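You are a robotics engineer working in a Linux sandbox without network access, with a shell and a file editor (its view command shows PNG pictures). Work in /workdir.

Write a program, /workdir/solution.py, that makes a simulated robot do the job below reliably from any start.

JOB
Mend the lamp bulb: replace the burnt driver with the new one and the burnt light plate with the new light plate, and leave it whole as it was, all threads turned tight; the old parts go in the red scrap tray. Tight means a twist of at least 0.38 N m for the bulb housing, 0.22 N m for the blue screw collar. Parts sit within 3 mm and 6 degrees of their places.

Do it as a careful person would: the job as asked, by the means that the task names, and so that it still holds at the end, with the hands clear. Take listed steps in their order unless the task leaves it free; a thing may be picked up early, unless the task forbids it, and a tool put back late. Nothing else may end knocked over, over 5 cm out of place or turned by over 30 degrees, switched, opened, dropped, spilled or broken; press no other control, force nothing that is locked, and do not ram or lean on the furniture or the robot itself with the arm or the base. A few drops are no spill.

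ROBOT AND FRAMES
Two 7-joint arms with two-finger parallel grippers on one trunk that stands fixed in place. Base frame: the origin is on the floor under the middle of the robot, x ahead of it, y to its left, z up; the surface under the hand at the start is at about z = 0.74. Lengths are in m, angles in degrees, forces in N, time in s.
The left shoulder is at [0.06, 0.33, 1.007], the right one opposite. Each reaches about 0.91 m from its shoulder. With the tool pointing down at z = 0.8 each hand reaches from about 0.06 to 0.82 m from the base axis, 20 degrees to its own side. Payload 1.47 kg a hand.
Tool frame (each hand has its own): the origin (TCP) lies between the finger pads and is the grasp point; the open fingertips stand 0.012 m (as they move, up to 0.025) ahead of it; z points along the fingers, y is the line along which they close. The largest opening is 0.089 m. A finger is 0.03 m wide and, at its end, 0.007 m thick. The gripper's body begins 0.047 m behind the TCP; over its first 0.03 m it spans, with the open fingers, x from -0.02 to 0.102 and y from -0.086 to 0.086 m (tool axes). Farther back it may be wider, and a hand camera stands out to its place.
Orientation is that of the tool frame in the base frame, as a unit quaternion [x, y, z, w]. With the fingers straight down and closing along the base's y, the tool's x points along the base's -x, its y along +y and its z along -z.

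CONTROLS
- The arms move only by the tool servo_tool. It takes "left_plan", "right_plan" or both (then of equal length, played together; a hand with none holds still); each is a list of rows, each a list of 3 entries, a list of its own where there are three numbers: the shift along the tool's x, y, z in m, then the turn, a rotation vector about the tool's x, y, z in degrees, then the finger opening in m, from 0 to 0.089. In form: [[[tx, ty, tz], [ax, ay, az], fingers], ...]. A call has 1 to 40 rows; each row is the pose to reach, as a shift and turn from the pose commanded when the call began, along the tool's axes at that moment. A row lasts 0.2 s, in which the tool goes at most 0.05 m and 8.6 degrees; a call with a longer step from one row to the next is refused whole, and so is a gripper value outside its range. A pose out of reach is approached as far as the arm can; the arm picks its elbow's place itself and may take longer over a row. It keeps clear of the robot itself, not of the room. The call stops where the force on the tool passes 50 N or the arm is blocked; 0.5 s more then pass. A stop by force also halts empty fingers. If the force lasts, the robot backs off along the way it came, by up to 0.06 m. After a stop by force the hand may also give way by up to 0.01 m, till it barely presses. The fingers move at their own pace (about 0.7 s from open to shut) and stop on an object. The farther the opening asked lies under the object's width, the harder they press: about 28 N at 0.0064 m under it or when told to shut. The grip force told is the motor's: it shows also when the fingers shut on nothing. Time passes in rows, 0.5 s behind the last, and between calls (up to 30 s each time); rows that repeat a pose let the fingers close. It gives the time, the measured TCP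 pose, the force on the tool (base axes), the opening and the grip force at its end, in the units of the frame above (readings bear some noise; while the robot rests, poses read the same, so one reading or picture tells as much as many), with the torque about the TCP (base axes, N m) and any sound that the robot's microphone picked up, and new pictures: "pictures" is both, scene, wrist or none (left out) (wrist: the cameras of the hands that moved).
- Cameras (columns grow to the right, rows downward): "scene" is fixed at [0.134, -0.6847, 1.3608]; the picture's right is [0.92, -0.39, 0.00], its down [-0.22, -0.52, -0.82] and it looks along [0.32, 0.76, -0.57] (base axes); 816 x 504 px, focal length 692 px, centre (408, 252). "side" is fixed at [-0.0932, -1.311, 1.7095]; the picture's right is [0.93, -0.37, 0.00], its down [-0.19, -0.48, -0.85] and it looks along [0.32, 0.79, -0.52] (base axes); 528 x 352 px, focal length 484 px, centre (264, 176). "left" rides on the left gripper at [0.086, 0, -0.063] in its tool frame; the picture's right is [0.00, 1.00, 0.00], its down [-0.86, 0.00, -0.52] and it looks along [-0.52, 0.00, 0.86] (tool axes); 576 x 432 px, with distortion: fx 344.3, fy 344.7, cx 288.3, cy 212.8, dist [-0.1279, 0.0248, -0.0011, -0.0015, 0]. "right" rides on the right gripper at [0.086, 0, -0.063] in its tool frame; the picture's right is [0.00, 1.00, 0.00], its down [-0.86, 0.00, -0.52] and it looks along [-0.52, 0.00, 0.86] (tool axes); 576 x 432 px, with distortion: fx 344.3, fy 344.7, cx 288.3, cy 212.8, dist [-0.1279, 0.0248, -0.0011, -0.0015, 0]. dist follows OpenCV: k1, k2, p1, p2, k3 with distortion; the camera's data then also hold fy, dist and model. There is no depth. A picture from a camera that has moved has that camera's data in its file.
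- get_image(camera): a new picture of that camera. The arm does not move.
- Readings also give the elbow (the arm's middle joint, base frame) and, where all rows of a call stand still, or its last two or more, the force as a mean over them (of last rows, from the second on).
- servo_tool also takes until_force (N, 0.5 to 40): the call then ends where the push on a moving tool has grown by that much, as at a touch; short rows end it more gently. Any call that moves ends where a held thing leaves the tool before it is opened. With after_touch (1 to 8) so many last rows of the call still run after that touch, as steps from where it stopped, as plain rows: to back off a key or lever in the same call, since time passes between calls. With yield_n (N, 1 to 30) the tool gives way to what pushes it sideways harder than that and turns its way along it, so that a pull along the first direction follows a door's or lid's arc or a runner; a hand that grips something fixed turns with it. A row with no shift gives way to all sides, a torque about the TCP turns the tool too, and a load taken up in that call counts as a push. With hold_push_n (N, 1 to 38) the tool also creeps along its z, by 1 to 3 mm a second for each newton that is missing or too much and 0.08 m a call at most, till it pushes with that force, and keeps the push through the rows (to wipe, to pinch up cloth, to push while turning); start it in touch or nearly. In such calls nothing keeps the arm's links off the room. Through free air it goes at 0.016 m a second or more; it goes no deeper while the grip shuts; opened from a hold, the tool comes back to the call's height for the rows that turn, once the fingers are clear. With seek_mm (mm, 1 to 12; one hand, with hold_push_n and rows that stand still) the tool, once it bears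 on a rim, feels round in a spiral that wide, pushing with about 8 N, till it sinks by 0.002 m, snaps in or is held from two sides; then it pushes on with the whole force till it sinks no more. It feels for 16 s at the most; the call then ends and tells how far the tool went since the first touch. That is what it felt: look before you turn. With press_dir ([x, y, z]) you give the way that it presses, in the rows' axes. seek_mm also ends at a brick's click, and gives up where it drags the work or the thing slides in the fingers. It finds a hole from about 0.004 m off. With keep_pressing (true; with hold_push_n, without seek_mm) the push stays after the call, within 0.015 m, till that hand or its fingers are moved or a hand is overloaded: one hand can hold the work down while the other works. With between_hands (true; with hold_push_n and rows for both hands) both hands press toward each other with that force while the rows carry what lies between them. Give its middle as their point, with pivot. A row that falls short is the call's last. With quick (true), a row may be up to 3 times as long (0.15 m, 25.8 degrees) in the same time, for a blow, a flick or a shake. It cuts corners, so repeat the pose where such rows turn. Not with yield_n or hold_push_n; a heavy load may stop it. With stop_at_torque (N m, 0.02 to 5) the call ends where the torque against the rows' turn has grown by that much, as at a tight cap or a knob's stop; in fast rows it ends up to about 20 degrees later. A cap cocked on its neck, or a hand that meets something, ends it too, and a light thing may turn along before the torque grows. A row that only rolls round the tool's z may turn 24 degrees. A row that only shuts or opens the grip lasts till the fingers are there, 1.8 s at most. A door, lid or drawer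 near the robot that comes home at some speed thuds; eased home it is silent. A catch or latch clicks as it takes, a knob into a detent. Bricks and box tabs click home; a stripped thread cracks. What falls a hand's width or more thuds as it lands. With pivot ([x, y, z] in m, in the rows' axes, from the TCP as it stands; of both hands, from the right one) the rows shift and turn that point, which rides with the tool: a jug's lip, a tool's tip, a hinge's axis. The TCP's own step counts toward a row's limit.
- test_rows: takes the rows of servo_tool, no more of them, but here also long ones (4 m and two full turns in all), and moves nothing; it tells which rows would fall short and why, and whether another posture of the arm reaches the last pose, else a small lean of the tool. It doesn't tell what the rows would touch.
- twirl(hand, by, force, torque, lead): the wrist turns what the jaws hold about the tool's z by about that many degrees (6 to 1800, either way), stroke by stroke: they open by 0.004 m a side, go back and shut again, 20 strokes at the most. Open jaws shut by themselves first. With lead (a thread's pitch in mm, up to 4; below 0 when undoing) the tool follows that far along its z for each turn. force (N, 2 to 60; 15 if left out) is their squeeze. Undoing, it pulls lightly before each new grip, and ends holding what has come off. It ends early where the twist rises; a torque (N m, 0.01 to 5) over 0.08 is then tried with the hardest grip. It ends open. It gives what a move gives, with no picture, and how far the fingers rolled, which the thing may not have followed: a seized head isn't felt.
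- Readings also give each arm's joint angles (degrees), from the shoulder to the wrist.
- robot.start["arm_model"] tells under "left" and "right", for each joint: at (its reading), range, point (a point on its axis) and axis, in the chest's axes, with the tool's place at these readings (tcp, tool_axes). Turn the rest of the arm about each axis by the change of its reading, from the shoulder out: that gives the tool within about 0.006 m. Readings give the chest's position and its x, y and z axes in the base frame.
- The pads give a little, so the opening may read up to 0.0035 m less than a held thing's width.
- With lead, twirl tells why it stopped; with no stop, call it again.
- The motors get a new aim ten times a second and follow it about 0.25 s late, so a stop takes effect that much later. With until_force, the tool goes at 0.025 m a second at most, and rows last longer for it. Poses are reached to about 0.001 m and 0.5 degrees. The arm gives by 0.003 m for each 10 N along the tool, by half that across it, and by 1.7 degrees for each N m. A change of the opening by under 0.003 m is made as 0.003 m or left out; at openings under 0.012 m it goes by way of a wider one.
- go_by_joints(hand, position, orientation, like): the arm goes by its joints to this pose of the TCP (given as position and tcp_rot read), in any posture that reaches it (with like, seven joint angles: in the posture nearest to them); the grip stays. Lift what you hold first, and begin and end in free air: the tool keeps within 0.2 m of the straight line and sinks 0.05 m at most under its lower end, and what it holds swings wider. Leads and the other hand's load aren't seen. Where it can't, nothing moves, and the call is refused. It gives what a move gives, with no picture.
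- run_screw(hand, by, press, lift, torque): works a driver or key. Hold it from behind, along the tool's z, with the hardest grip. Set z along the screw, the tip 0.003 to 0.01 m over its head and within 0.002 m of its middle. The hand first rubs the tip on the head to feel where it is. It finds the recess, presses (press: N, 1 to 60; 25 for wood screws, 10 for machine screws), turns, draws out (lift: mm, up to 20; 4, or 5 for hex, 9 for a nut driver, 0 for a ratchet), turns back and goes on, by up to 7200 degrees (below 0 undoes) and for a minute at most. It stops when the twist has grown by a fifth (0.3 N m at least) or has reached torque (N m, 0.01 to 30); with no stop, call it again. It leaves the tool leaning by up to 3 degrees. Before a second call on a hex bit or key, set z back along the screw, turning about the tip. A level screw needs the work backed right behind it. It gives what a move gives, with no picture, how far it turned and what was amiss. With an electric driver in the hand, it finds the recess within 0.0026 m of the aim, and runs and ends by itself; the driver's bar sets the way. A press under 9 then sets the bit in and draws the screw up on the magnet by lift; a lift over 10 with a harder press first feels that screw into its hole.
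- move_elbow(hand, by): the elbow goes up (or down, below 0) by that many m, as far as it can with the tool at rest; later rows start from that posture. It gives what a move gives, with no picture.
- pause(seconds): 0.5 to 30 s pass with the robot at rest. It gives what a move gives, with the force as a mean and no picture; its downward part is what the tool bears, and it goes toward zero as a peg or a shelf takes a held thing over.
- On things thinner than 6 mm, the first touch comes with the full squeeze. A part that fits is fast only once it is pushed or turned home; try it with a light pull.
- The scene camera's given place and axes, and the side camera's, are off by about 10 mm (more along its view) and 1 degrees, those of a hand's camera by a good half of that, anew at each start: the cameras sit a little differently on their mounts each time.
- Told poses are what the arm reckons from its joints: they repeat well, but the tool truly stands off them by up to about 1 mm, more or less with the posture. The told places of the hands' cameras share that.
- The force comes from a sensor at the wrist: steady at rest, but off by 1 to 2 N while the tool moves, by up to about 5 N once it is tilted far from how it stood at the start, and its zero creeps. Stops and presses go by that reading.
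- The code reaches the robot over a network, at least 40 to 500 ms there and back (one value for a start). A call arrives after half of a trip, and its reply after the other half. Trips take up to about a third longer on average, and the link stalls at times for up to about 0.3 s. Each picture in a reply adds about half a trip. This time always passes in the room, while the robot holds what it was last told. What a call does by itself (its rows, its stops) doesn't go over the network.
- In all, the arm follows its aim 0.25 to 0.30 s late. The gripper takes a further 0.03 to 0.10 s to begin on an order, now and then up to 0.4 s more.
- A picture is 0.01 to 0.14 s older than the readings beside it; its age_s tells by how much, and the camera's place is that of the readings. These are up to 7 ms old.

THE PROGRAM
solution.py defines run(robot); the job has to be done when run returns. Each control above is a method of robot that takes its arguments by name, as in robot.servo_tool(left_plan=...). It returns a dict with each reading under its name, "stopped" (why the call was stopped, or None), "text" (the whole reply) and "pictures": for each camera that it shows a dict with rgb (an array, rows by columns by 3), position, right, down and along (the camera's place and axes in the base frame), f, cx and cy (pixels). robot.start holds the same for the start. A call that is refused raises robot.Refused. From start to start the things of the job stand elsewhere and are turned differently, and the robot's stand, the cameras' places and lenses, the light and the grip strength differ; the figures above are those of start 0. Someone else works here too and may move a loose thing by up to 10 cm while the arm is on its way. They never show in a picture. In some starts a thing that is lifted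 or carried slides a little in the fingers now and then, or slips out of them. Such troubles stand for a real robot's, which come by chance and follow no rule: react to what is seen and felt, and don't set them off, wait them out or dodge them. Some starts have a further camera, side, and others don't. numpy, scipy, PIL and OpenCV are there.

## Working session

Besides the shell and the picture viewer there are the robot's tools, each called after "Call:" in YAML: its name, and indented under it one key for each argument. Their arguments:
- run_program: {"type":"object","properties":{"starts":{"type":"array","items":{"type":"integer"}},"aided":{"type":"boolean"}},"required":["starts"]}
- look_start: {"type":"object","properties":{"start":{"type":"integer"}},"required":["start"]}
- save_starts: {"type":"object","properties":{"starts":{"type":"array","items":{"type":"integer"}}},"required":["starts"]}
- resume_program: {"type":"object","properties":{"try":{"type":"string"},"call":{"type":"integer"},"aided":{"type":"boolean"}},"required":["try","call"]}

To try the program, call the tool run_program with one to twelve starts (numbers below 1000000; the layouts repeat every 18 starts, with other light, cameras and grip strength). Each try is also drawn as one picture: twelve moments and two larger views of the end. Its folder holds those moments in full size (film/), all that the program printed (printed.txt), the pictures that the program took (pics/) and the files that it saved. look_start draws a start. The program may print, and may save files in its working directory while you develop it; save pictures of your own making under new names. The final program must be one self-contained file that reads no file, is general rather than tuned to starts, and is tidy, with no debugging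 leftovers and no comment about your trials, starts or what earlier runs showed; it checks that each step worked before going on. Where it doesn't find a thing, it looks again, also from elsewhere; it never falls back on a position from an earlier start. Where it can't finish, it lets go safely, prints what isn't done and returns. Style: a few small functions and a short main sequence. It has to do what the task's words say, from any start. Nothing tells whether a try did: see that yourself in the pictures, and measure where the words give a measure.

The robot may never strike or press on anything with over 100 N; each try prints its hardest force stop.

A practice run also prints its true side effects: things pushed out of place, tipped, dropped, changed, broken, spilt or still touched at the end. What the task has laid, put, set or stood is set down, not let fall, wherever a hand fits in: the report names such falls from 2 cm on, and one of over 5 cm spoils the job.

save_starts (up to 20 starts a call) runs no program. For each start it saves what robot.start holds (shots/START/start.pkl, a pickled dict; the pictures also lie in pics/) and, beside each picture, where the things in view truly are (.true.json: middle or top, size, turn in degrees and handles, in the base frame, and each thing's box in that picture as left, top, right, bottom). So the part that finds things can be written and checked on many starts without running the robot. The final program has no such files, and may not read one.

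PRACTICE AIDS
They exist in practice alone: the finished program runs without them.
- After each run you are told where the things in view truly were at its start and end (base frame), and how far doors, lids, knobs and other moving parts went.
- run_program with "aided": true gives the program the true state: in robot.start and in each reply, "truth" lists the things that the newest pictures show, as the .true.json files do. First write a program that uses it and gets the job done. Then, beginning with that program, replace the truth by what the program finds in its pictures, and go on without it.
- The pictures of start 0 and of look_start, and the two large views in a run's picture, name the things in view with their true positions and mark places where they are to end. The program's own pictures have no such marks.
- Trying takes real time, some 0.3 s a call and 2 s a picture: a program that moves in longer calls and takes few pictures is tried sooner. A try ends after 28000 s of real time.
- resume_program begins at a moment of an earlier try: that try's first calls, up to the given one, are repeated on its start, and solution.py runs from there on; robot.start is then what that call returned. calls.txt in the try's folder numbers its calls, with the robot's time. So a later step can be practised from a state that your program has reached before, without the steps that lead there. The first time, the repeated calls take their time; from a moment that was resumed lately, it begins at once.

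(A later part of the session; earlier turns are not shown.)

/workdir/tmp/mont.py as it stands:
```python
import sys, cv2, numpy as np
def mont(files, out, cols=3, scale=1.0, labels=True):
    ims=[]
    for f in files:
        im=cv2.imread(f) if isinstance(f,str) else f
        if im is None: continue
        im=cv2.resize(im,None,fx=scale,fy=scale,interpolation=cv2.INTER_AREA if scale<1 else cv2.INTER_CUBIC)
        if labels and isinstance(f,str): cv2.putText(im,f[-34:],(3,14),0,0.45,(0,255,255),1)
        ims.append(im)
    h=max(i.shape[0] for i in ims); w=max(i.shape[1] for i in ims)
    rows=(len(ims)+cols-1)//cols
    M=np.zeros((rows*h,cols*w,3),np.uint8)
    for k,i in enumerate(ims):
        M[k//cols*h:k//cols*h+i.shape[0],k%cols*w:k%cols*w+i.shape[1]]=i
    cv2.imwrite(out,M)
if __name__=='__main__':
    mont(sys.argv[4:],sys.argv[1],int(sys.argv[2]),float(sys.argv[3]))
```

View /workdir/tmp/a.png

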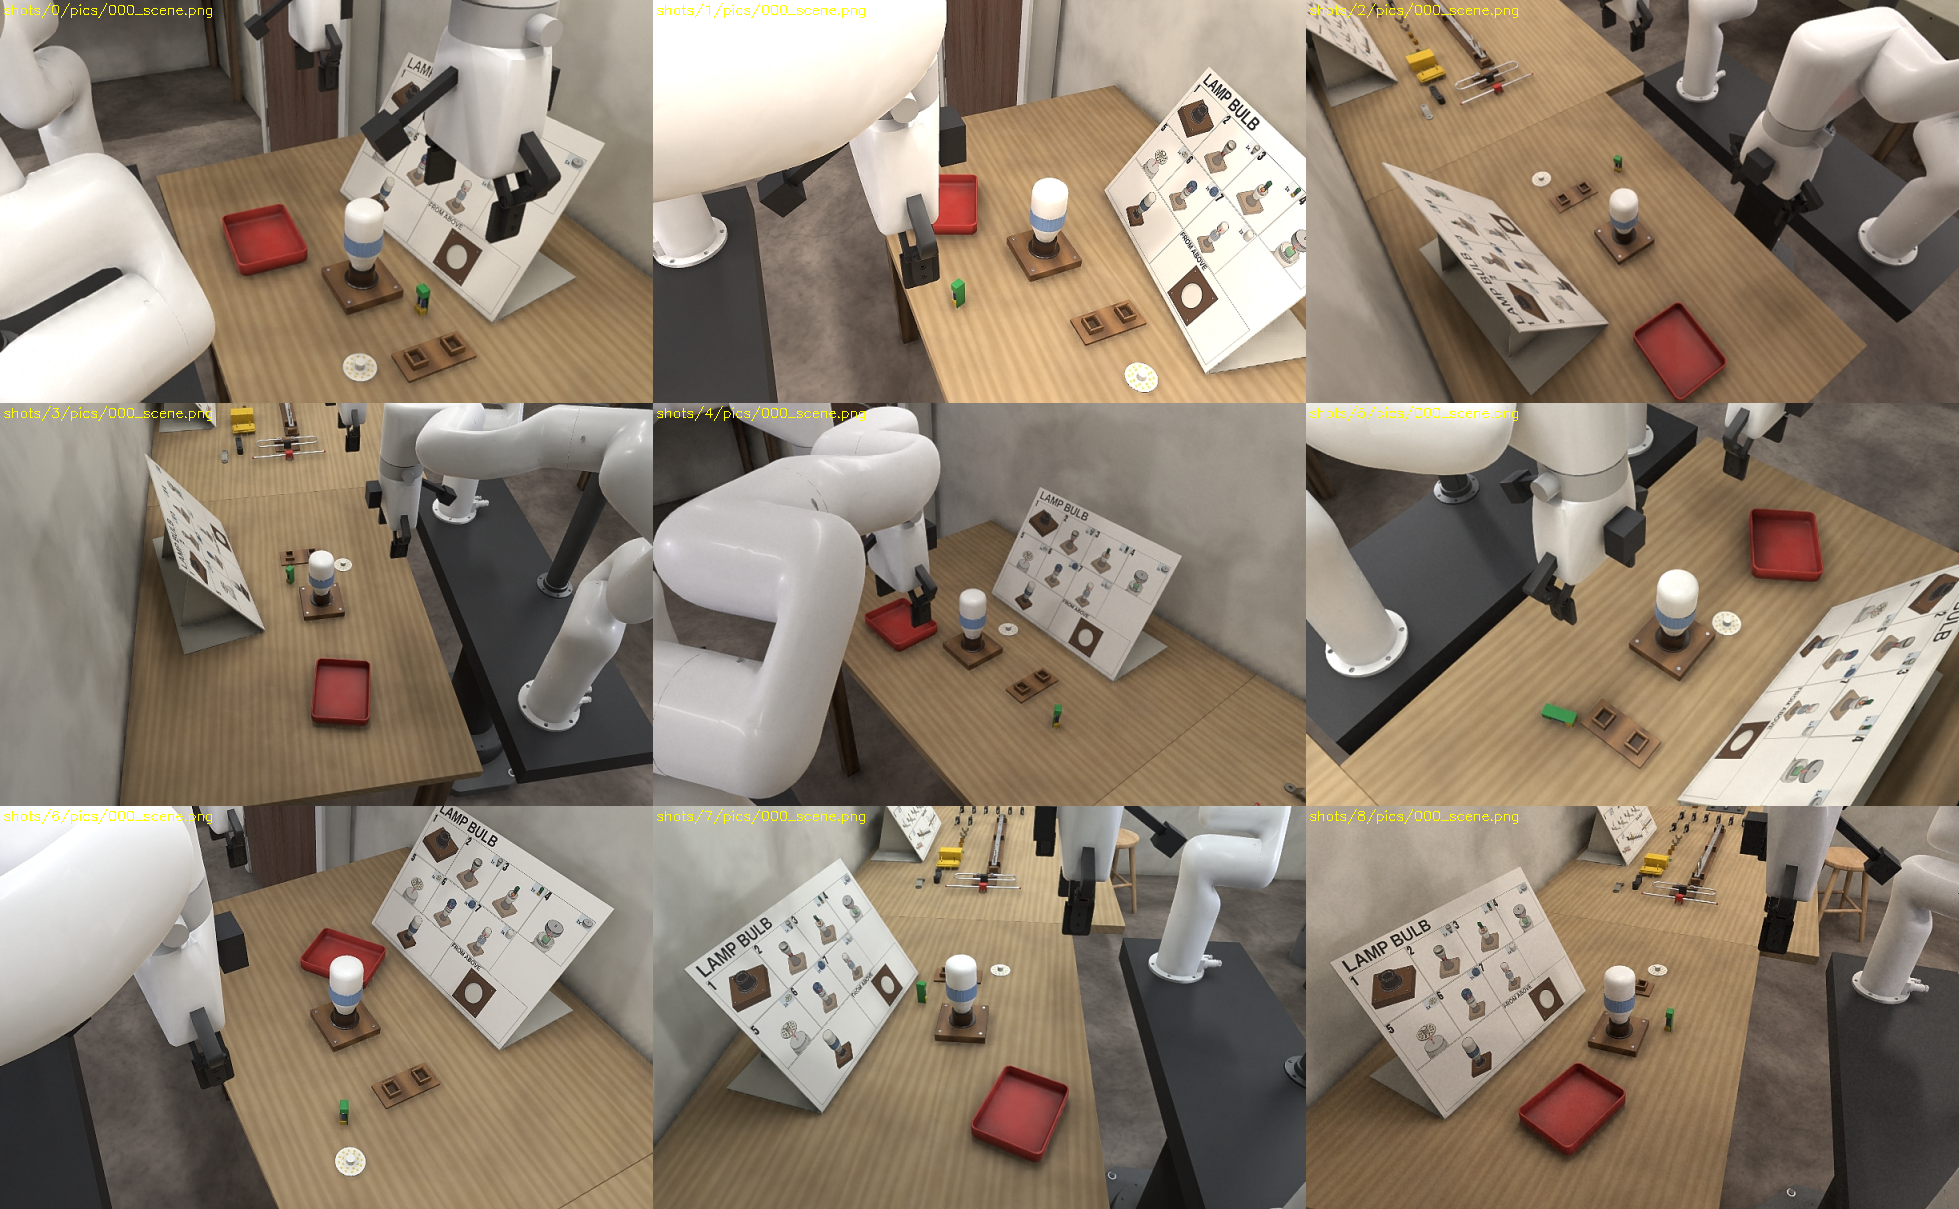

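View /workdir/tmp/b.png

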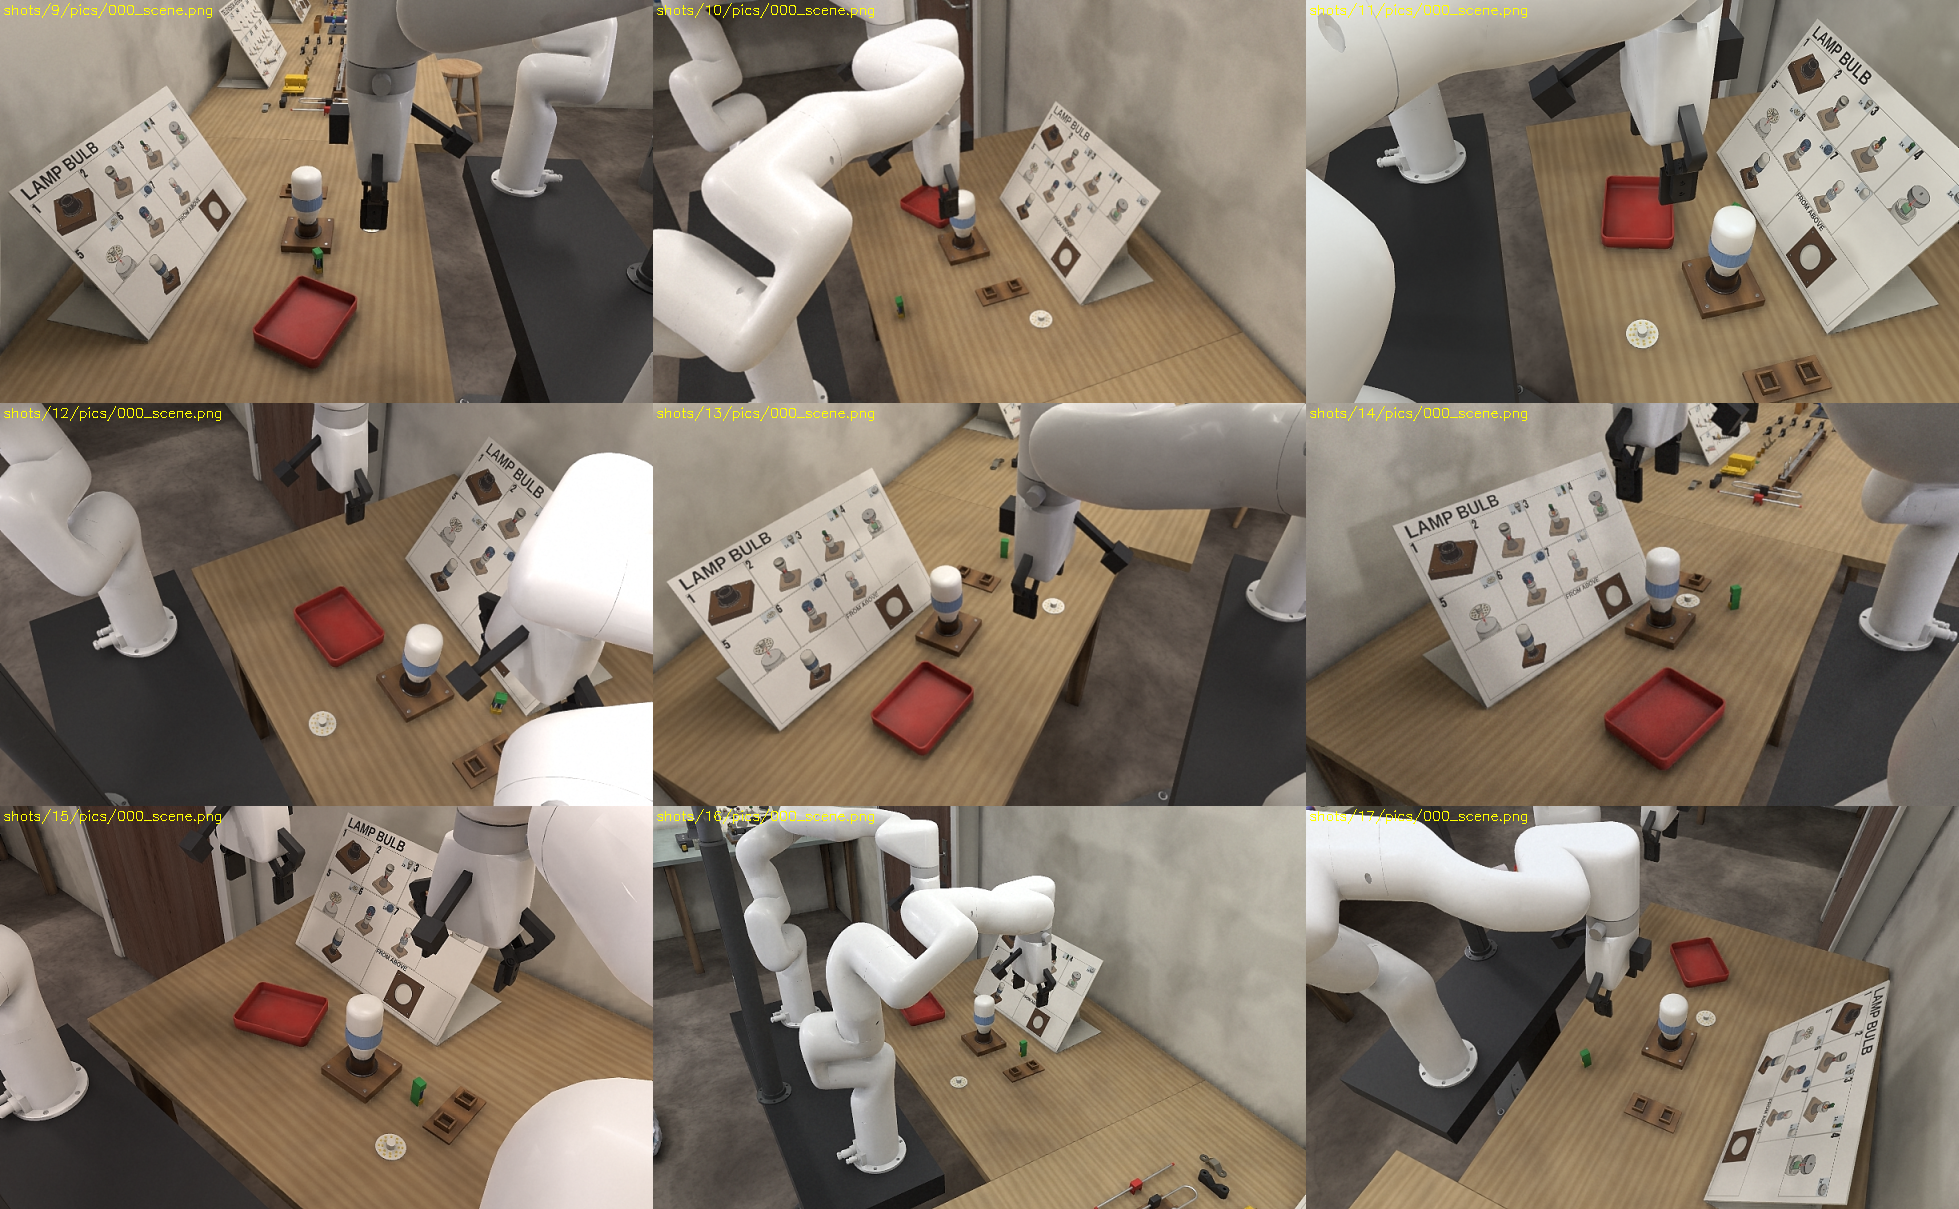

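```bash
cd /workdir; cat > tmp/lib0.py <<'E'
import numpy as np, cv2, pickle
from scipy.spatial.transform import Rotation as Rot
DOWN = np.diag([-1.0, 1.0, -1.0])
def rz(a): return Rot.from_euler('z', a, degrees=True).as_matrix()
def ry(a): return Rot.from_euler('y', a, degrees=True).as_matrix()
def rx(a): return Rot.from_euler('x', a, degrees=True).as_matrix()
def down(yaw=0, tilt=0): return rz(yaw) @ ry(-tilt) @ DOWN
class Arm:
    def __init__(s, robot, hand):
        s.robot, s.hand = robot, hand
        s.r = robot.start
        s.grip = min(0.089, s.r[hand+'_opening'])
    @property
    def p(s): return np.array(s.r[s.hand+'_position'])
    @property
    def R(s): return Rot.from_quat(s.r[s.hand+'_tcp_rot']).as_matrix()
    @property
    def yaw(s): x=-s.R[:,0]; return np.degrees(np.arctan2(x[1],x[0]))
    def show(s, tag=''):
        r=s.r; h=s.hand
        extra=[l for l in r['text'].split('\n') if not l.startswith(('left_','right_','chest','time_s'))]
        print(tag, 't=%.1f'%r['time_s'], h[0], 'p', r[h+'_position'], 'yaw %.1f'%s.yaw, 'F', r[h+'_contact_force'], 'T', r[h+'_wrist_torque'], 'open', r[h+'_opening'], 'ff', r[h+'_finger_force'], 'j', r[h+'_joint angles'], 'STOP' if r['stopped'] else '', r['stopped'] or '', extra or '')
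    def servo(s, rows, **kw):
        s.r = s.robot.servo_tool(**{s.hand+'_plan': rows}, **kw)
        s.grip = rows[-1][2]
        return s.r
    def move(s, p=None, R=None, grip=None, step=0.03, ang=7.0, hold=1, **kw):
        p = s.p if p is None else np.array(p,float); R = s.R if R is None else R
        grip = s.grip if grip is None else grip
        d = s.R.T @ (p - s.p); rv = Rot.from_matrix(s.R.T @ R).as_rotvec(degrees=True)
        n = max(1, int(np.ceil(max(np.linalg.norm(d)/step, np.linalg.norm(rv)/ang))))
        n = min(n, 40-hold)
        rows = [[(d*k/n).tolist(), (rv*k/n).tolist(), grip] for k in list(range(1,n+1))+[n]*hold]
        return s.servo(rows, **kw)
    def fingers(s, g, n=2):
        return s.servo([[[0,0,0],[0,0,0],g]]*n)
    def look(s, name=None, cam=None):
        r = s.robot.get_image(camera=cam or s.hand)
        pic = r['pictures'][cam or s.hand]
        if name: pickle.dump((pic, r.get('truth'), s.p, s.R), open(name+'.pkl','wb'))
        return pic, r.get('truth')
    def cam_at(s, target, dist, yaw, tilt):
        R = down(yaw, tilt)
        along = R @ np.array([-0.517,0,0.856])
        c = np.array(target) - dist*along
        return c - R @ np.array([0.086,0,-0.063]), R
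def truth(tr, name):
    for t in tr:
        if t['name']==name: return t
E
cat > tmp/e1.py <<'E'
def run(robot):
    L,Rr=Arm(robot,'left'),Arm(robot,'right')
    print(robot.start['truth'])
    L.move([0.35,0.35,1.05]); L.show()
    a=Rr
    c=np.array([0.653,-0.01,0.873]); yaw=9
    u=rz(yaw)@np.array([0,1,0]); v=rz(yaw)@np.array([0.59,0,0.81])
    a.move([0.45,-0.2,1.08])
    for du,dv in [(-0.12,0.06),(0,0.06),(0.12,0.06),(0.12,-0.0),(0.0,0.0)]:
        p,R=a.cam_at(c+du*u+dv*v,0.17,yaw,23)
        a.move(p,R); a.show(); a.look()
    a.move([0.4,-0.25,1.05],down(0))
    # parts
    for tgt,d,yaw,tilt in [([0.504,-0.166,0.765],0.16,0,0),([0.371,-0.225,0.747],0.14,0,0),([0.45,-0.27,0.747],0.16,0,0)]:
        p,R=a.cam_at(tgt,d,yaw,tilt)
        p[1]=min(p[1],-0.23)
        a.move(p,R); a.show(); a.look()
    a.move([0.4,-0.3,0.95],down(0))
    p,R=a.cam_at([0.445,-0.08,0.84],0.2,90,45)
    a.move(p+[0,0,0.05],R); a.move(p,R); a.show(); a.look()
E
cat tmp/lib0.py tmp/e1.py > solution.py
```

```text
(no output)
```

Call:
run_program:
  starts: [0]
  aided: true

```text
start 0: the program ran to its end; ended at 36 s after 23 calls; force stops 0; side effects: none; picture: runs/002_start0/film.png
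truly, at the start (base frame, m): new driver middle [0.504, -0.166, 0.765], turned -88.0 degrees; new light plate middle [0.371, -0.225, 0.747], turned -137.0 degrees; bulb housing middle [0.445, -0.08, 0.798], turned -90.0 degrees; blue screw collar middle [0.445, -0.08, 0.842], turned -90.0 degrees; white diffuser middle [0.445, -0.08, 0.877], turned -90.0 degrees; bulb scrap top [0.334, 0.086, 0.744], turned -93.0 degrees; red scrap tray middle [0.334, 0.086, 0.754], turned -93.0 degrees; leaflet middle [0.653, -0.01, 0.873], turned -81.0 degrees
truly, at the end (base frame, m): new driver middle [0.504, -0.166, 0.765], turned -88.0 degrees; new light plate middle [0.371, -0.225, 0.747], turned -137.0 degrees; bulb housing middle [0.445, -0.08, 0.798], turned -90.0 degrees; blue screw collar middle [0.445, -0.08, 0.842], turned -90.0 degrees; white diffuser middle [0.445, -0.08, 0.877], turned -90.0 degrees; bulb scrap top [0.334, 0.086, 0.744], turned -93.0 degrees; leaflet middle [0.653, -0.01, 0.873], turned -81.0 degrees; red scrap tray middle [0.334, 0.086, 0.754], turned -93.0 degrees
 F [0.1, -0.2, 0.0] T [0.03, 0.01, -0.01] open 0.0888 ff 0.1 j [24.2, -40.4, -20.0, 135.5, -12.9, 83.3, -169.9]   ["left joints allow a turn about the tool's z of: [80.0, -360.0]"]
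 t=7.7 r p [0.6728, -0.1285, 0.9965] yaw 8.8 F [0.2, -0.1, -0.2] T [0.01, 0.02, 0.01] open 0.0888 ff 0.0 j [-102.7, -45.4, 100.6, 94.4, 53.2, 57.6, 159.9]   ["right joints allow a turn about the tool's z of: [20.0, -360.0]"]
 t=10.2 r p [0.654, -0.0099, 0.9978] yaw 9.3 F [-0.3, -0.1, 0.1] T [0.03, -0.03, 0.01] open 0.0888 ff 0.1 j [-98.8, -51.6, 101.8, 84.4, 53.1, 61.5, 173.0]   ["right joints allow a turn about the tool's z of: [0.0, -360.0]"]
 t=12.3 r p [0.6431, 0.0628, 0.9974] yaw 8.9 F [-0.1, 0.1, -0.1] T [0.01, -0.02, 0.0] open 0.0888 ff 0.0 j [-101.3, -81.0, 71.1, 72.4, 88.7, 87.5, 175.6]   ['right hand out of reach, approached as far as the arm can: row 4 (row 4: joint 7 at its end (1 is at the shoulder); short by 0.023 m and 0.0 degrees)', "right joints allow a turn about the tool's z of: [0.0, -350.0]"]
 t=13.8 r p [0.6381, 0.0663, 0.9923] yaw 9.4 F [0.1, -0.1, -0.2] T [0.03, 0.0, 0.0] open 0.0888 ff 0.1 j [-100.7, -83.3, 68.9, 73.8, 91.5, 88.9, 175.2]   ['right hand out of reach, approached as far as the arm can: row 1 (row 1: joint 7 at its end (1 is at the shoulder); short by 0.017 m and 0.0 degrees)', "right joints allow a turn about the tool's z of: [0.0, -350.0]"]
 t=16.1 r p [0.6187, -0.0143, 0.948] yaw 9.0 F [-0.1, 0.0, 0.0] T [0.01, -0.01, 0.0] open 0.0888 ff 0.0 j [-92.4, -88.2, 71.2, 96.4, 93.5, 86.3, 162.3]   ["right joints allow a turn about the tool's z of: [10.0, -340.0]"]
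 t=22.9 r p [0.5074, -0.2305, 0.8383] yaw -0.0 F [0.1, -0.1, 0.1] T [0.02, 0.01, -0.01] open 0.0888 ff 0.0 j [-93.6, -85.9, 80.1, 122.5, 81.1, 96.2, 143.1]   ["right joints allow a turn about the tool's z of: [30.0, -350.0]"]
 t=25.4 r p [0.3851, -0.2299, 0.8042] yaw -0.0 F [0.1, -0.2, 0.0] T [0.02, 0.02, 0.01] open 0.0888 ff 0.0 j [-70.0, -90.9, 81.5, 147.3, 83.3, 95.4, 142.4]   ["right joints allow a turn about the tool's z of: [30.0, -320.0]"]
 t=27.5 r p [0.4535, -0.2698, 0.8211] yaw 0.0 F [0.3, 0.0, 0.1] T [0.0, 0.05, 0.0] open 0.0888 ff 0.1 j [-87.6, -87.7, 80.6, 135.8, 81.7, 94.7, 136.0]   ["right joints allow a turn about the tool's z of: [40.0, -360.0]"]
 t=35.5 r p [0.4452, -0.1696, 0.9035] yaw 89.8 F [-0.1, 0.3, 0.3] T [-0.01, 0.0, 0.03] open 0.0888 ff 0.0 j [-90.6, -50.2, 78.8, 137.3, 84.7, 101.9, 42.3]   ["right joints allow a turn about the tool's z of: [130.0, -220.0]"]
```

```bash
cd /workdir; ls runs runs/002_start0 runs/002_start0/pics; cat runs/002_start0/calls.txt | cut -c1-200 | head -30
```

```text
runs:
002_start0

runs/002_start0:
calls.txt
film
film.png
pics
printed.txt
solution.py

runs/002_start0/pics:
000_left.json
000_left.png
000_right.json
000_right.png
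000_scene.json
000_scene.png
000_side.json
000_side.png
005_right.json
005_right.png
007_right.json
007_right.png
009_right.json
009_right.png
012_right.json
012_right.png
014_right.json
014_right.png
018_right.json
018_right.png
021_right.json
021_right.png
023_right.json
023_right.png
028_right.json
028_right.png
1 2.7 s servo_tool
2 4.8 s servo_tool
3 7.7 s servo_tool
4 8.0 s get_image
5 10.2 s servo_tool
6 10.5 s get_image
7 12.3 s servo_tool
8 12.6 s get_image
9 13.8 s servo_tool
10 14.1 s get_image
11 16.1 s servo_tool
12 16.4 s get_image
13 20.1 s servo_tool
14 22.9 s servo_tool
15 23.2 s get_image
16 25.4 s servo_tool
17 25.7 s get_image
18 27.5 s servo_tool
19 27.8 s get_image
20 30.0 s servo_tool
21 34.1 s servo_tool
22 35.5 s servo_tool
23 35.8 s get_image
```

```bash
cd /workdir; python3 - <<'E'
import sys; sys.path.insert(0,'tmp')
from mont import *
d='runs/002_start0/pics/'
mont([cv2.imread(d+f'{i:03d}_right.png')[::-1,::-1].copy() for i in (5,7,9,14)],'tmp/a.png',2,1.5)
mont([cv2.imread(d+f'{i:03d}_right.png')[::-1,::-1].copy() for i in (18,21,23,28)],'tmp/b.png',2,1.5)
E
```

```text
(no output)
```

View /workdir/tmp/a.png

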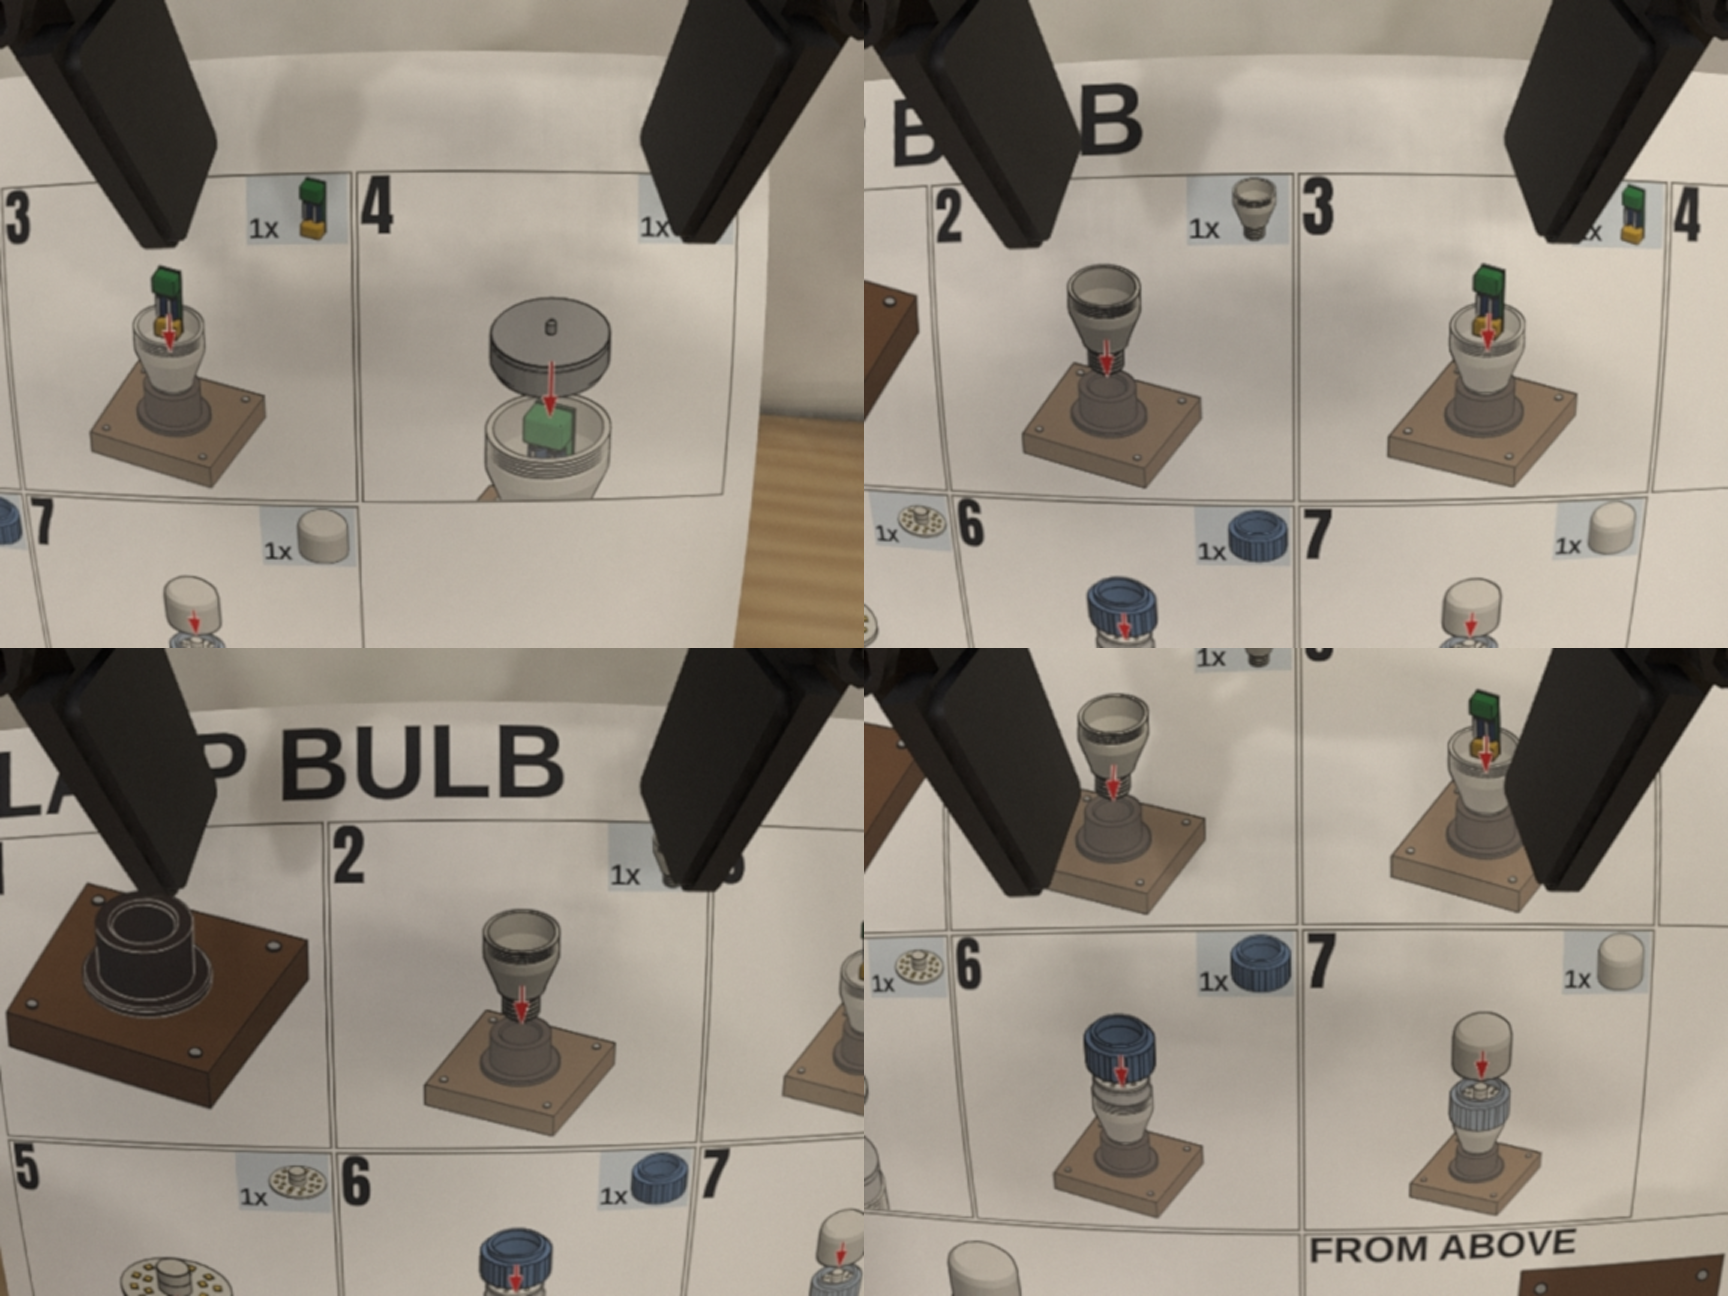

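View /workdir/tmp/b.png

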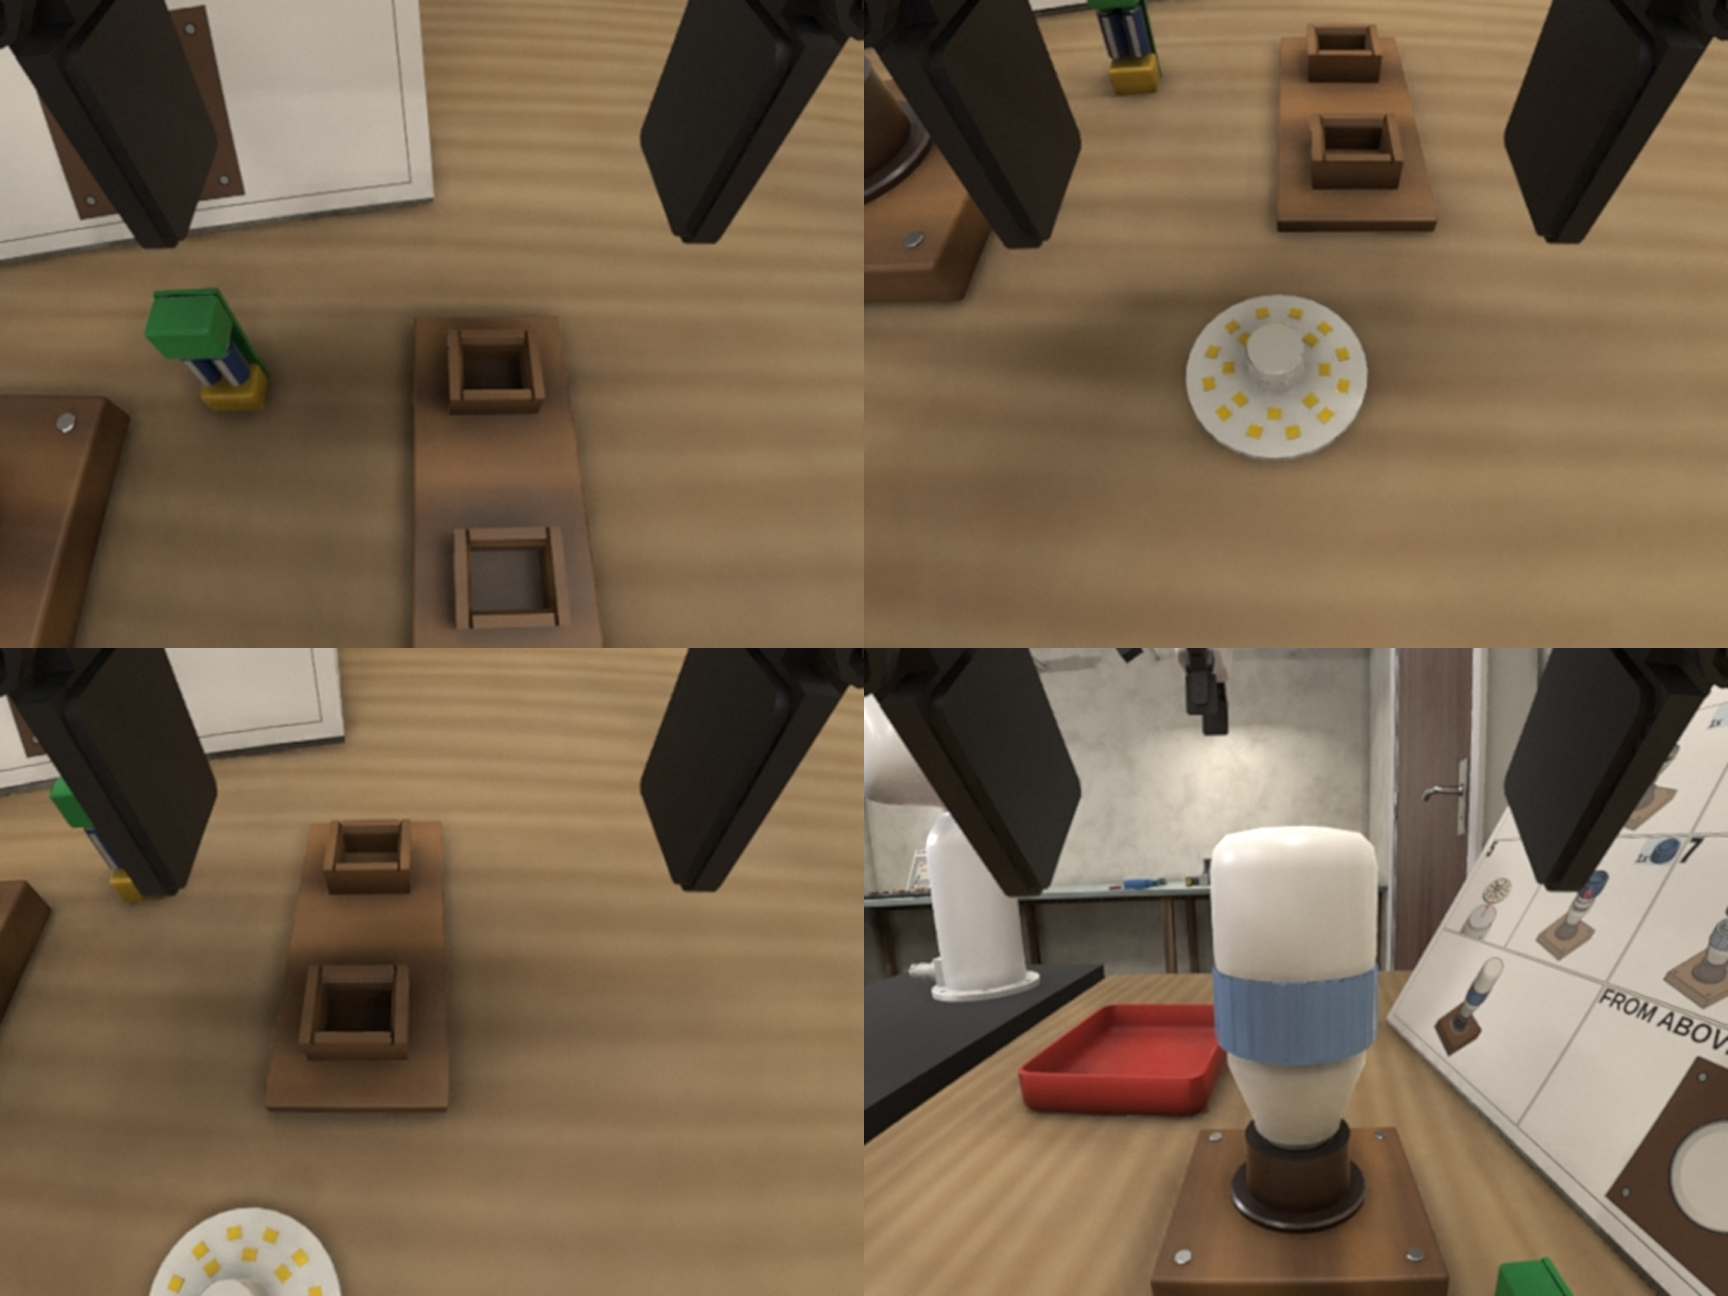

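```bash
cd /workdir; cat >> tmp/lib0.py <<'E'
def ptruth(tr, keys=None):
    for t in tr or []:
        if t['name'] in ('leaflet','bulb scrap','red scrap tray'): continue
        if keys and not any(k in t['name'] for k in keys): continue
        print('   ', {k:v for k,v in t.items() if k!='box'})
def brief(a, tag=''):
    r=a.r; h=a.hand
    extra=[l for l in r['text'].split('\n') if not l.startswith(('left_','right_','chest','time_s','left joints','right joints'))]
    print(tag, 't=%.1f'%r['time_s'], r[h+'_position'], 'y%.1f'%a.yaw, 'F', r[h+'_contact_force'], 'T', r[h+'_wrist_torque'], 'o', r[h+'_opening'], 'ff', r[h+'_finger_force'], r['stopped'] or '', extra or '')
E
cat > tmp/e2.py <<'E'
def run(robot):
    L,a=Arm(robot,'left'),Arm(robot,'right')
    L.move([0.35,0.35,1.05])
    B=np.array([0.445,-0.08,0])
    a.move(B+[0,0,0.97],down(60)); a.look()
    a.move(B+[0,0,0.884],down(60),step=0.015); brief(a); a.look()
    for g in (0.064,0.060,0.057,0.054):
        a.fingers(g); brief(a,'grip')
    a.look()
    for k in range(14):
        a.servo([[[0,0,-0.0015],[0,0,0],a.grip]]*2); brief(a,'pull')
    a.move(a.p+[0,0,0.05]); brief(a); ptruth(a.look(cam='scene')[1])
    a.move([0.33,-0.33,0.95],down(60))
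    a.move([0.33,-0.33,0.785],down(60)); brief(a)
    a.move([0.33,-0.33,0.76],until_force=3,step=0.002); brief(a)
    a.fingers(0.089); a.move(a.p+[0,0,0.2]); 
    a.move(B+[0,0,0.92],down(60)); ptruth(a.look()[1])
    ptruth(a.look(cam='scene')[1])
    a.move(B+[0,0,0.848],down(60),step=0.015); brief(a); a.look()
    a.r=robot.twirl(hand='right',by=-90,force=30,lead=-2); brief(a,'twirl'); print(a.r['text'])
    ptruth(a.look()[1])
E
cat tmp/lib0.py tmp/e2.py > solution.py
```

```text
(no output)
```

Call:
run_program:
  starts: [0]
  aided: true

```text
start 0: the program ran to its end; ended at 61 s after 38 calls; force stops 0; side effects: none; picture: runs/003_start0/film.png
truly, at the start (base frame, m): new driver middle [0.504, -0.166, 0.765], turned -88.0 degrees; new light plate middle [0.371, -0.225, 0.747], turned -137.0 degrees; bulb housing middle [0.445, -0.08, 0.798], turned -90.0 degrees; blue screw collar middle [0.445, -0.08, 0.842], turned -90.0 degrees; white diffuser middle [0.445, -0.08, 0.877], turned -90.0 degrees; bulb scrap top [0.334, 0.086, 0.744], turned -93.0 degrees; red scrap tray middle [0.334, 0.086, 0.754], turned -93.0 degrees; leaflet middle [0.653, -0.01, 0.873], turned -81.0 degrees
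truly, at the end (base frame, m): new driver middle [0.504, -0.166, 0.765], turned -88.0 degrees; new light plate middle [0.371, -0.225, 0.747], turned -137.0 degrees; bulb housing middle [0.445, -0.08, 0.798], turned -90.0 degrees; blue screw collar middle [0.445, -0.08, 0.843], turned 0.0 degrees; white diffuser middle [0.331, -0.33, 0.764], turned -90.0 degrees; burnt light plate middle [0.445, -0.08, 0.854], turned -90.0 degrees; bulb scrap top [0.334, 0.086, 0.744], turned -93.0 degrees; leaflet middle [0.653, -0.01, 0.873], turned -81.0 degrees; red scrap tray middle [0.334, 0.086, 0.754], turned -93.0 degrees
52, 0.072], 'yaw': -90.0, 'tilt': 0, 'foot_top_z': [0.762, 0.834]}
    {'name': 'blue screw collar', 'centre': [0.445, -0.08, 0.842], 'size': [0.059, 0.058, 0.033], 'yaw': -90.0, 'tilt': 0, 'foot_top_z': [0.826, 0.859]}
    {'name': 'white diffuser', 'centre': [0.331, -0.33, 0.764], 'size': [0.058, 0.057, 0.048], 'yaw': -90.0, 'tilt': 0, 'foot_top_z': [0.74, 0.788]}
    {'name': 'burnt light plate', 'centre': [0.445, -0.08, 0.854], 'size': [0.047, 0.045, 0.014], 'yaw': -90.0, 'tilt': 0, 'foot_top_z': [0.847, 0.861]}
 t=52.4 [0.4453, -0.0807, 0.8474] y60.4 F [0.1, -0.1, 0.0] T [0.01, 0.02, 0.01] o 0.0885 ff 0.1  
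twirl t=60.7 [0.4455, -0.0802, 0.8479] y150.3 F [0.0, 0.2, -0.1] T [-0.03, 0.0, 0.0] o 0.0725 ff 0.0  ['fingers rolled: -90.0', 'strokes: 2']
time_s: 60.7
left_position: [0.3496, 0.3495, 1.0501]
left_tcp_rot: [0.001, 1.0, 0.0, 0.0]
left_contact_force: [0.0, 0.0, -0.1]
left_mean force: [0.01, 0.02, -0.03]
left_wrist_torque: [0.02, -0.01, 0.0]
left_opening: 0.0888
left_finger_force: 0.2
left_joint angles: [24.4, -40.4, -20.0, 135.6, -12.9, 83.2, -169.6]
left_elbow: [-0.0711, 0.4089, 1.262]
right_position: [0.4455, -0.0802, 0.8479]
right_tcp_rot: [0.967, -0.256, 0.0, -0.002]
right_contact_force: [0.0, 0.2, -0.1]
right_mean force: [-0.01, 0.26, 0.19]
right_wrist_torque: [-0.03, 0.0, 0.0]
right_opening: 0.0725
right_finger_force: 0.0
right_joint angles: [-77.8, -23.6, 108.1, 127.5, 30.5, 48.8, 40.4]
right_elbow: [0.0809, -0.1901, 1.269]
chest position: [-0.0002, 0.0001, 1.0069]
chest axes: [[1.0, 0.0, 0.0], [0.0, 1.0, 0.0], [0.0, 0.0, 1.0]]
fingers rolled: -90.0
strokes: 2
    {'name': 'new driver', 'centre': [0.504, -0.166, 0.765], 'size': [0.018, 0.014, 0.05], 'yaw': -88.0, 'tilt': 0, 'foot_top_z': [0.74, 0.79]}
    {'name': 'new light plate', 'centre': [0.371, -0.225, 0.747], 'size': [0.047, 0.045, 0.014], 'yaw': -137.0, 'tilt': 0, 'foot_top_z': [0.74, 0.754]}
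    {'name': 'bulb housing', 'centre': [0.445, -0.08, 0.798], 'size': [0.052, 0.052, 0.072], 'yaw': -90.0, 'tilt': 0, 'foot_top_z': [0.762, 0.834]}
    {'name': 'blue screw collar', 'centre': [0.445, -0.08, 0.843], 'size': [0.059, 0.058, 0.033], 'yaw': 0.0, 'tilt': 0, 'foot_top_z': [0.826, 0.859]}
    {'name': 'white diffuser', 'centre': [0.331, -0.33, 0.764], 'size': [0.058, 0.057, 0.048], 'yaw': -90.0, 'tilt': 0, 'foot_top_z': [0.74, 0.788]}
    {'name': 'burnt light plate', 'centre': [0.445, -0.08, 0.854], 'size': [0.047, 0.045, 0.014], 'yaw': -90.0, 'tilt': 0, 'foot_top_z': [0.847, 0.861]}
```

```bash
cd /workdir; head -22 runs/003_start0/printed.txt | cut -c1-170; ls runs/003_start0/pics/*.png; python3 - <<'E'
import sys,glob; sys.path.insert(0,'tmp')
from mont import *
fs=[f for f in sorted(glob.glob('runs/003_start0/pics/*right.png')) if '000_' not in f]
mont([cv2.imread(f)[::-1,::-1].copy() for f in fs],'tmp/a.png',3,1.0)
E
```

```text
 t=8.5 [0.4453, -0.0813, 0.8837] y59.9 F [0.1, 0.0, -0.1] T [0.0, 0.02, 0.0] o 0.0888 ff 0.0  
grip t=10.4 [0.4452, -0.0812, 0.8839] y59.9 F [0.1, -0.1, -0.1] T [0.01, 0.02, 0.0] o 0.0641 ff 0.1  
grip t=11.9 [0.4452, -0.0812, 0.8839] y59.9 F [0.1, -0.1, -0.1] T [0.01, 0.01, 0.0] o 0.0599 ff 0.1  
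grip t=13.1 [0.4449, -0.0809, 0.8839] y59.9 F [-1.4, 0.9, 0.2] T [0.01, 0.05, 0.01] o 0.0571 ff 1.0  
grip t=14.4 [0.4448, -0.0809, 0.8841] y59.9 F [-0.7, 0.5, 0.2] T [-0.01, 0.03, 0.01] o 0.0571 ff 17.2  
pull t=16.1 [0.4446, -0.0809, 0.8846] y60.0 F [0.5, 0.5, -2.9] T [0.01, 0.02, 0.02] o 0.0571 ff 17.6  
pull t=17.3 [0.4445, -0.0809, 0.8846] y60.0 F [2.1, 1.1, -8.9] T [0.02, -0.02, 0.02] o 0.0571 ff 17.9  
pull t=18.6 [0.4445, -0.0808, 0.8846] y60.0 F [2.7, 1.3, -12.0] T [0.0, -0.03, 0.05] o 0.0571 ff 17.7  
pull t=19.8 [0.4452, -0.0807, 0.8902] y60.0 F [0.0, 0.1, -0.2] T [-0.02, 0.0, 0.0] o 0.0571 ff 17.7  ['heard: pop']
pull t=21.1 [0.4454, -0.0806, 0.8909] y59.9 F [-0.1, 0.0, -0.3] T [0.0, -0.02, 0.0] o 0.0571 ff 17.5  
pull t=22.3 [0.4455, -0.0806, 0.893] y59.9 F [0.1, 0.0, -0.2] T [-0.01, 0.0, 0.01] o 0.0571 ff 17.8  
pull t=23.6 [0.4454, -0.0804, 0.894] y59.9 F [0.2, 0.0, -0.3] T [-0.01, 0.03, 0.01] o 0.0571 ff 17.4  
pull t=24.8 [0.4454, -0.0805, 0.8962] y59.9 F [0.1, 0.0, -0.3] T [0.0, 0.02, 0.0] o 0.0571 ff 18.0  
pull t=26.1 [0.4453, -0.0806, 0.8971] y59.9 F [0.2, 0.2, -0.3] T [-0.02, 0.02, 0.0] o 0.0571 ff 17.4  
pull t=27.3 [0.4454, -0.0808, 0.899] y59.9 F [0.3, -0.1, -0.2] T [0.0, 0.05, 0.0] o 0.0571 ff 17.5  
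pull t=28.6 [0.4453, -0.0808, 0.9002] y59.9 F [0.2, 0.1, -0.2] T [0.0, 0.04, 0.0] o 0.0571 ff 17.6  
pull t=29.8 [0.4455, -0.0806, 0.902] y59.9 F [0.2, 0.0, -0.1] T [0.0, 0.04, 0.0] o 0.0571 ff 17.2  
pull t=31.1 [0.4452, -0.0806, 0.9028] y59.9 F [0.3, 0.0, -0.2] T [0.0, 0.05, 0.0] o 0.0571 ff 17.4  
pull t=32.3 [0.4455, -0.0807, 0.9053] y59.9 F [0.2, 0.0, -0.1] T [-0.01, 0.03, -0.01] o 0.0571 ff 17.8  
 t=33.8 [0.4451, -0.081, 0.955] y59.9 F [0.1, -0.1, -0.1] T [0.01, 0.03, 0.0] o 0.0571 ff 17.7  
    {'name': 'new driver', 'centre': [0.504, -0.166, 0.765], 'size': [0.018, 0.014, 0.05], 'yaw': -88.0, 'tilt': 0, 'foot_top_z': [0.74, 0.79]}
    {'name': 'new light plate', 'centre': [0.371, -0.225, 0.747], 'size': [0.047, 0.045, 0.014], 'yaw': -137.0, 'tilt': 0, 'foot_top_z': [0.74, 0.754]}
runs/003_start0/pics/000_left.png
runs/003_start0/pics/000_right.png
runs/003_start0/pics/000_scene.png
runs/003_start0/pics/000_side.png
runs/003_start0/pics/004_right.png
runs/003_start0/pics/006_right.png
runs/003_start0/pics/012_right.png
runs/003_start0/pics/031_scene.png
runs/003_start0/pics/040_right.png
runs/003_start0/pics/041_scene.png
runs/003_start0/pics/043_right.png
runs/003_start0/pics/046_right.png
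```

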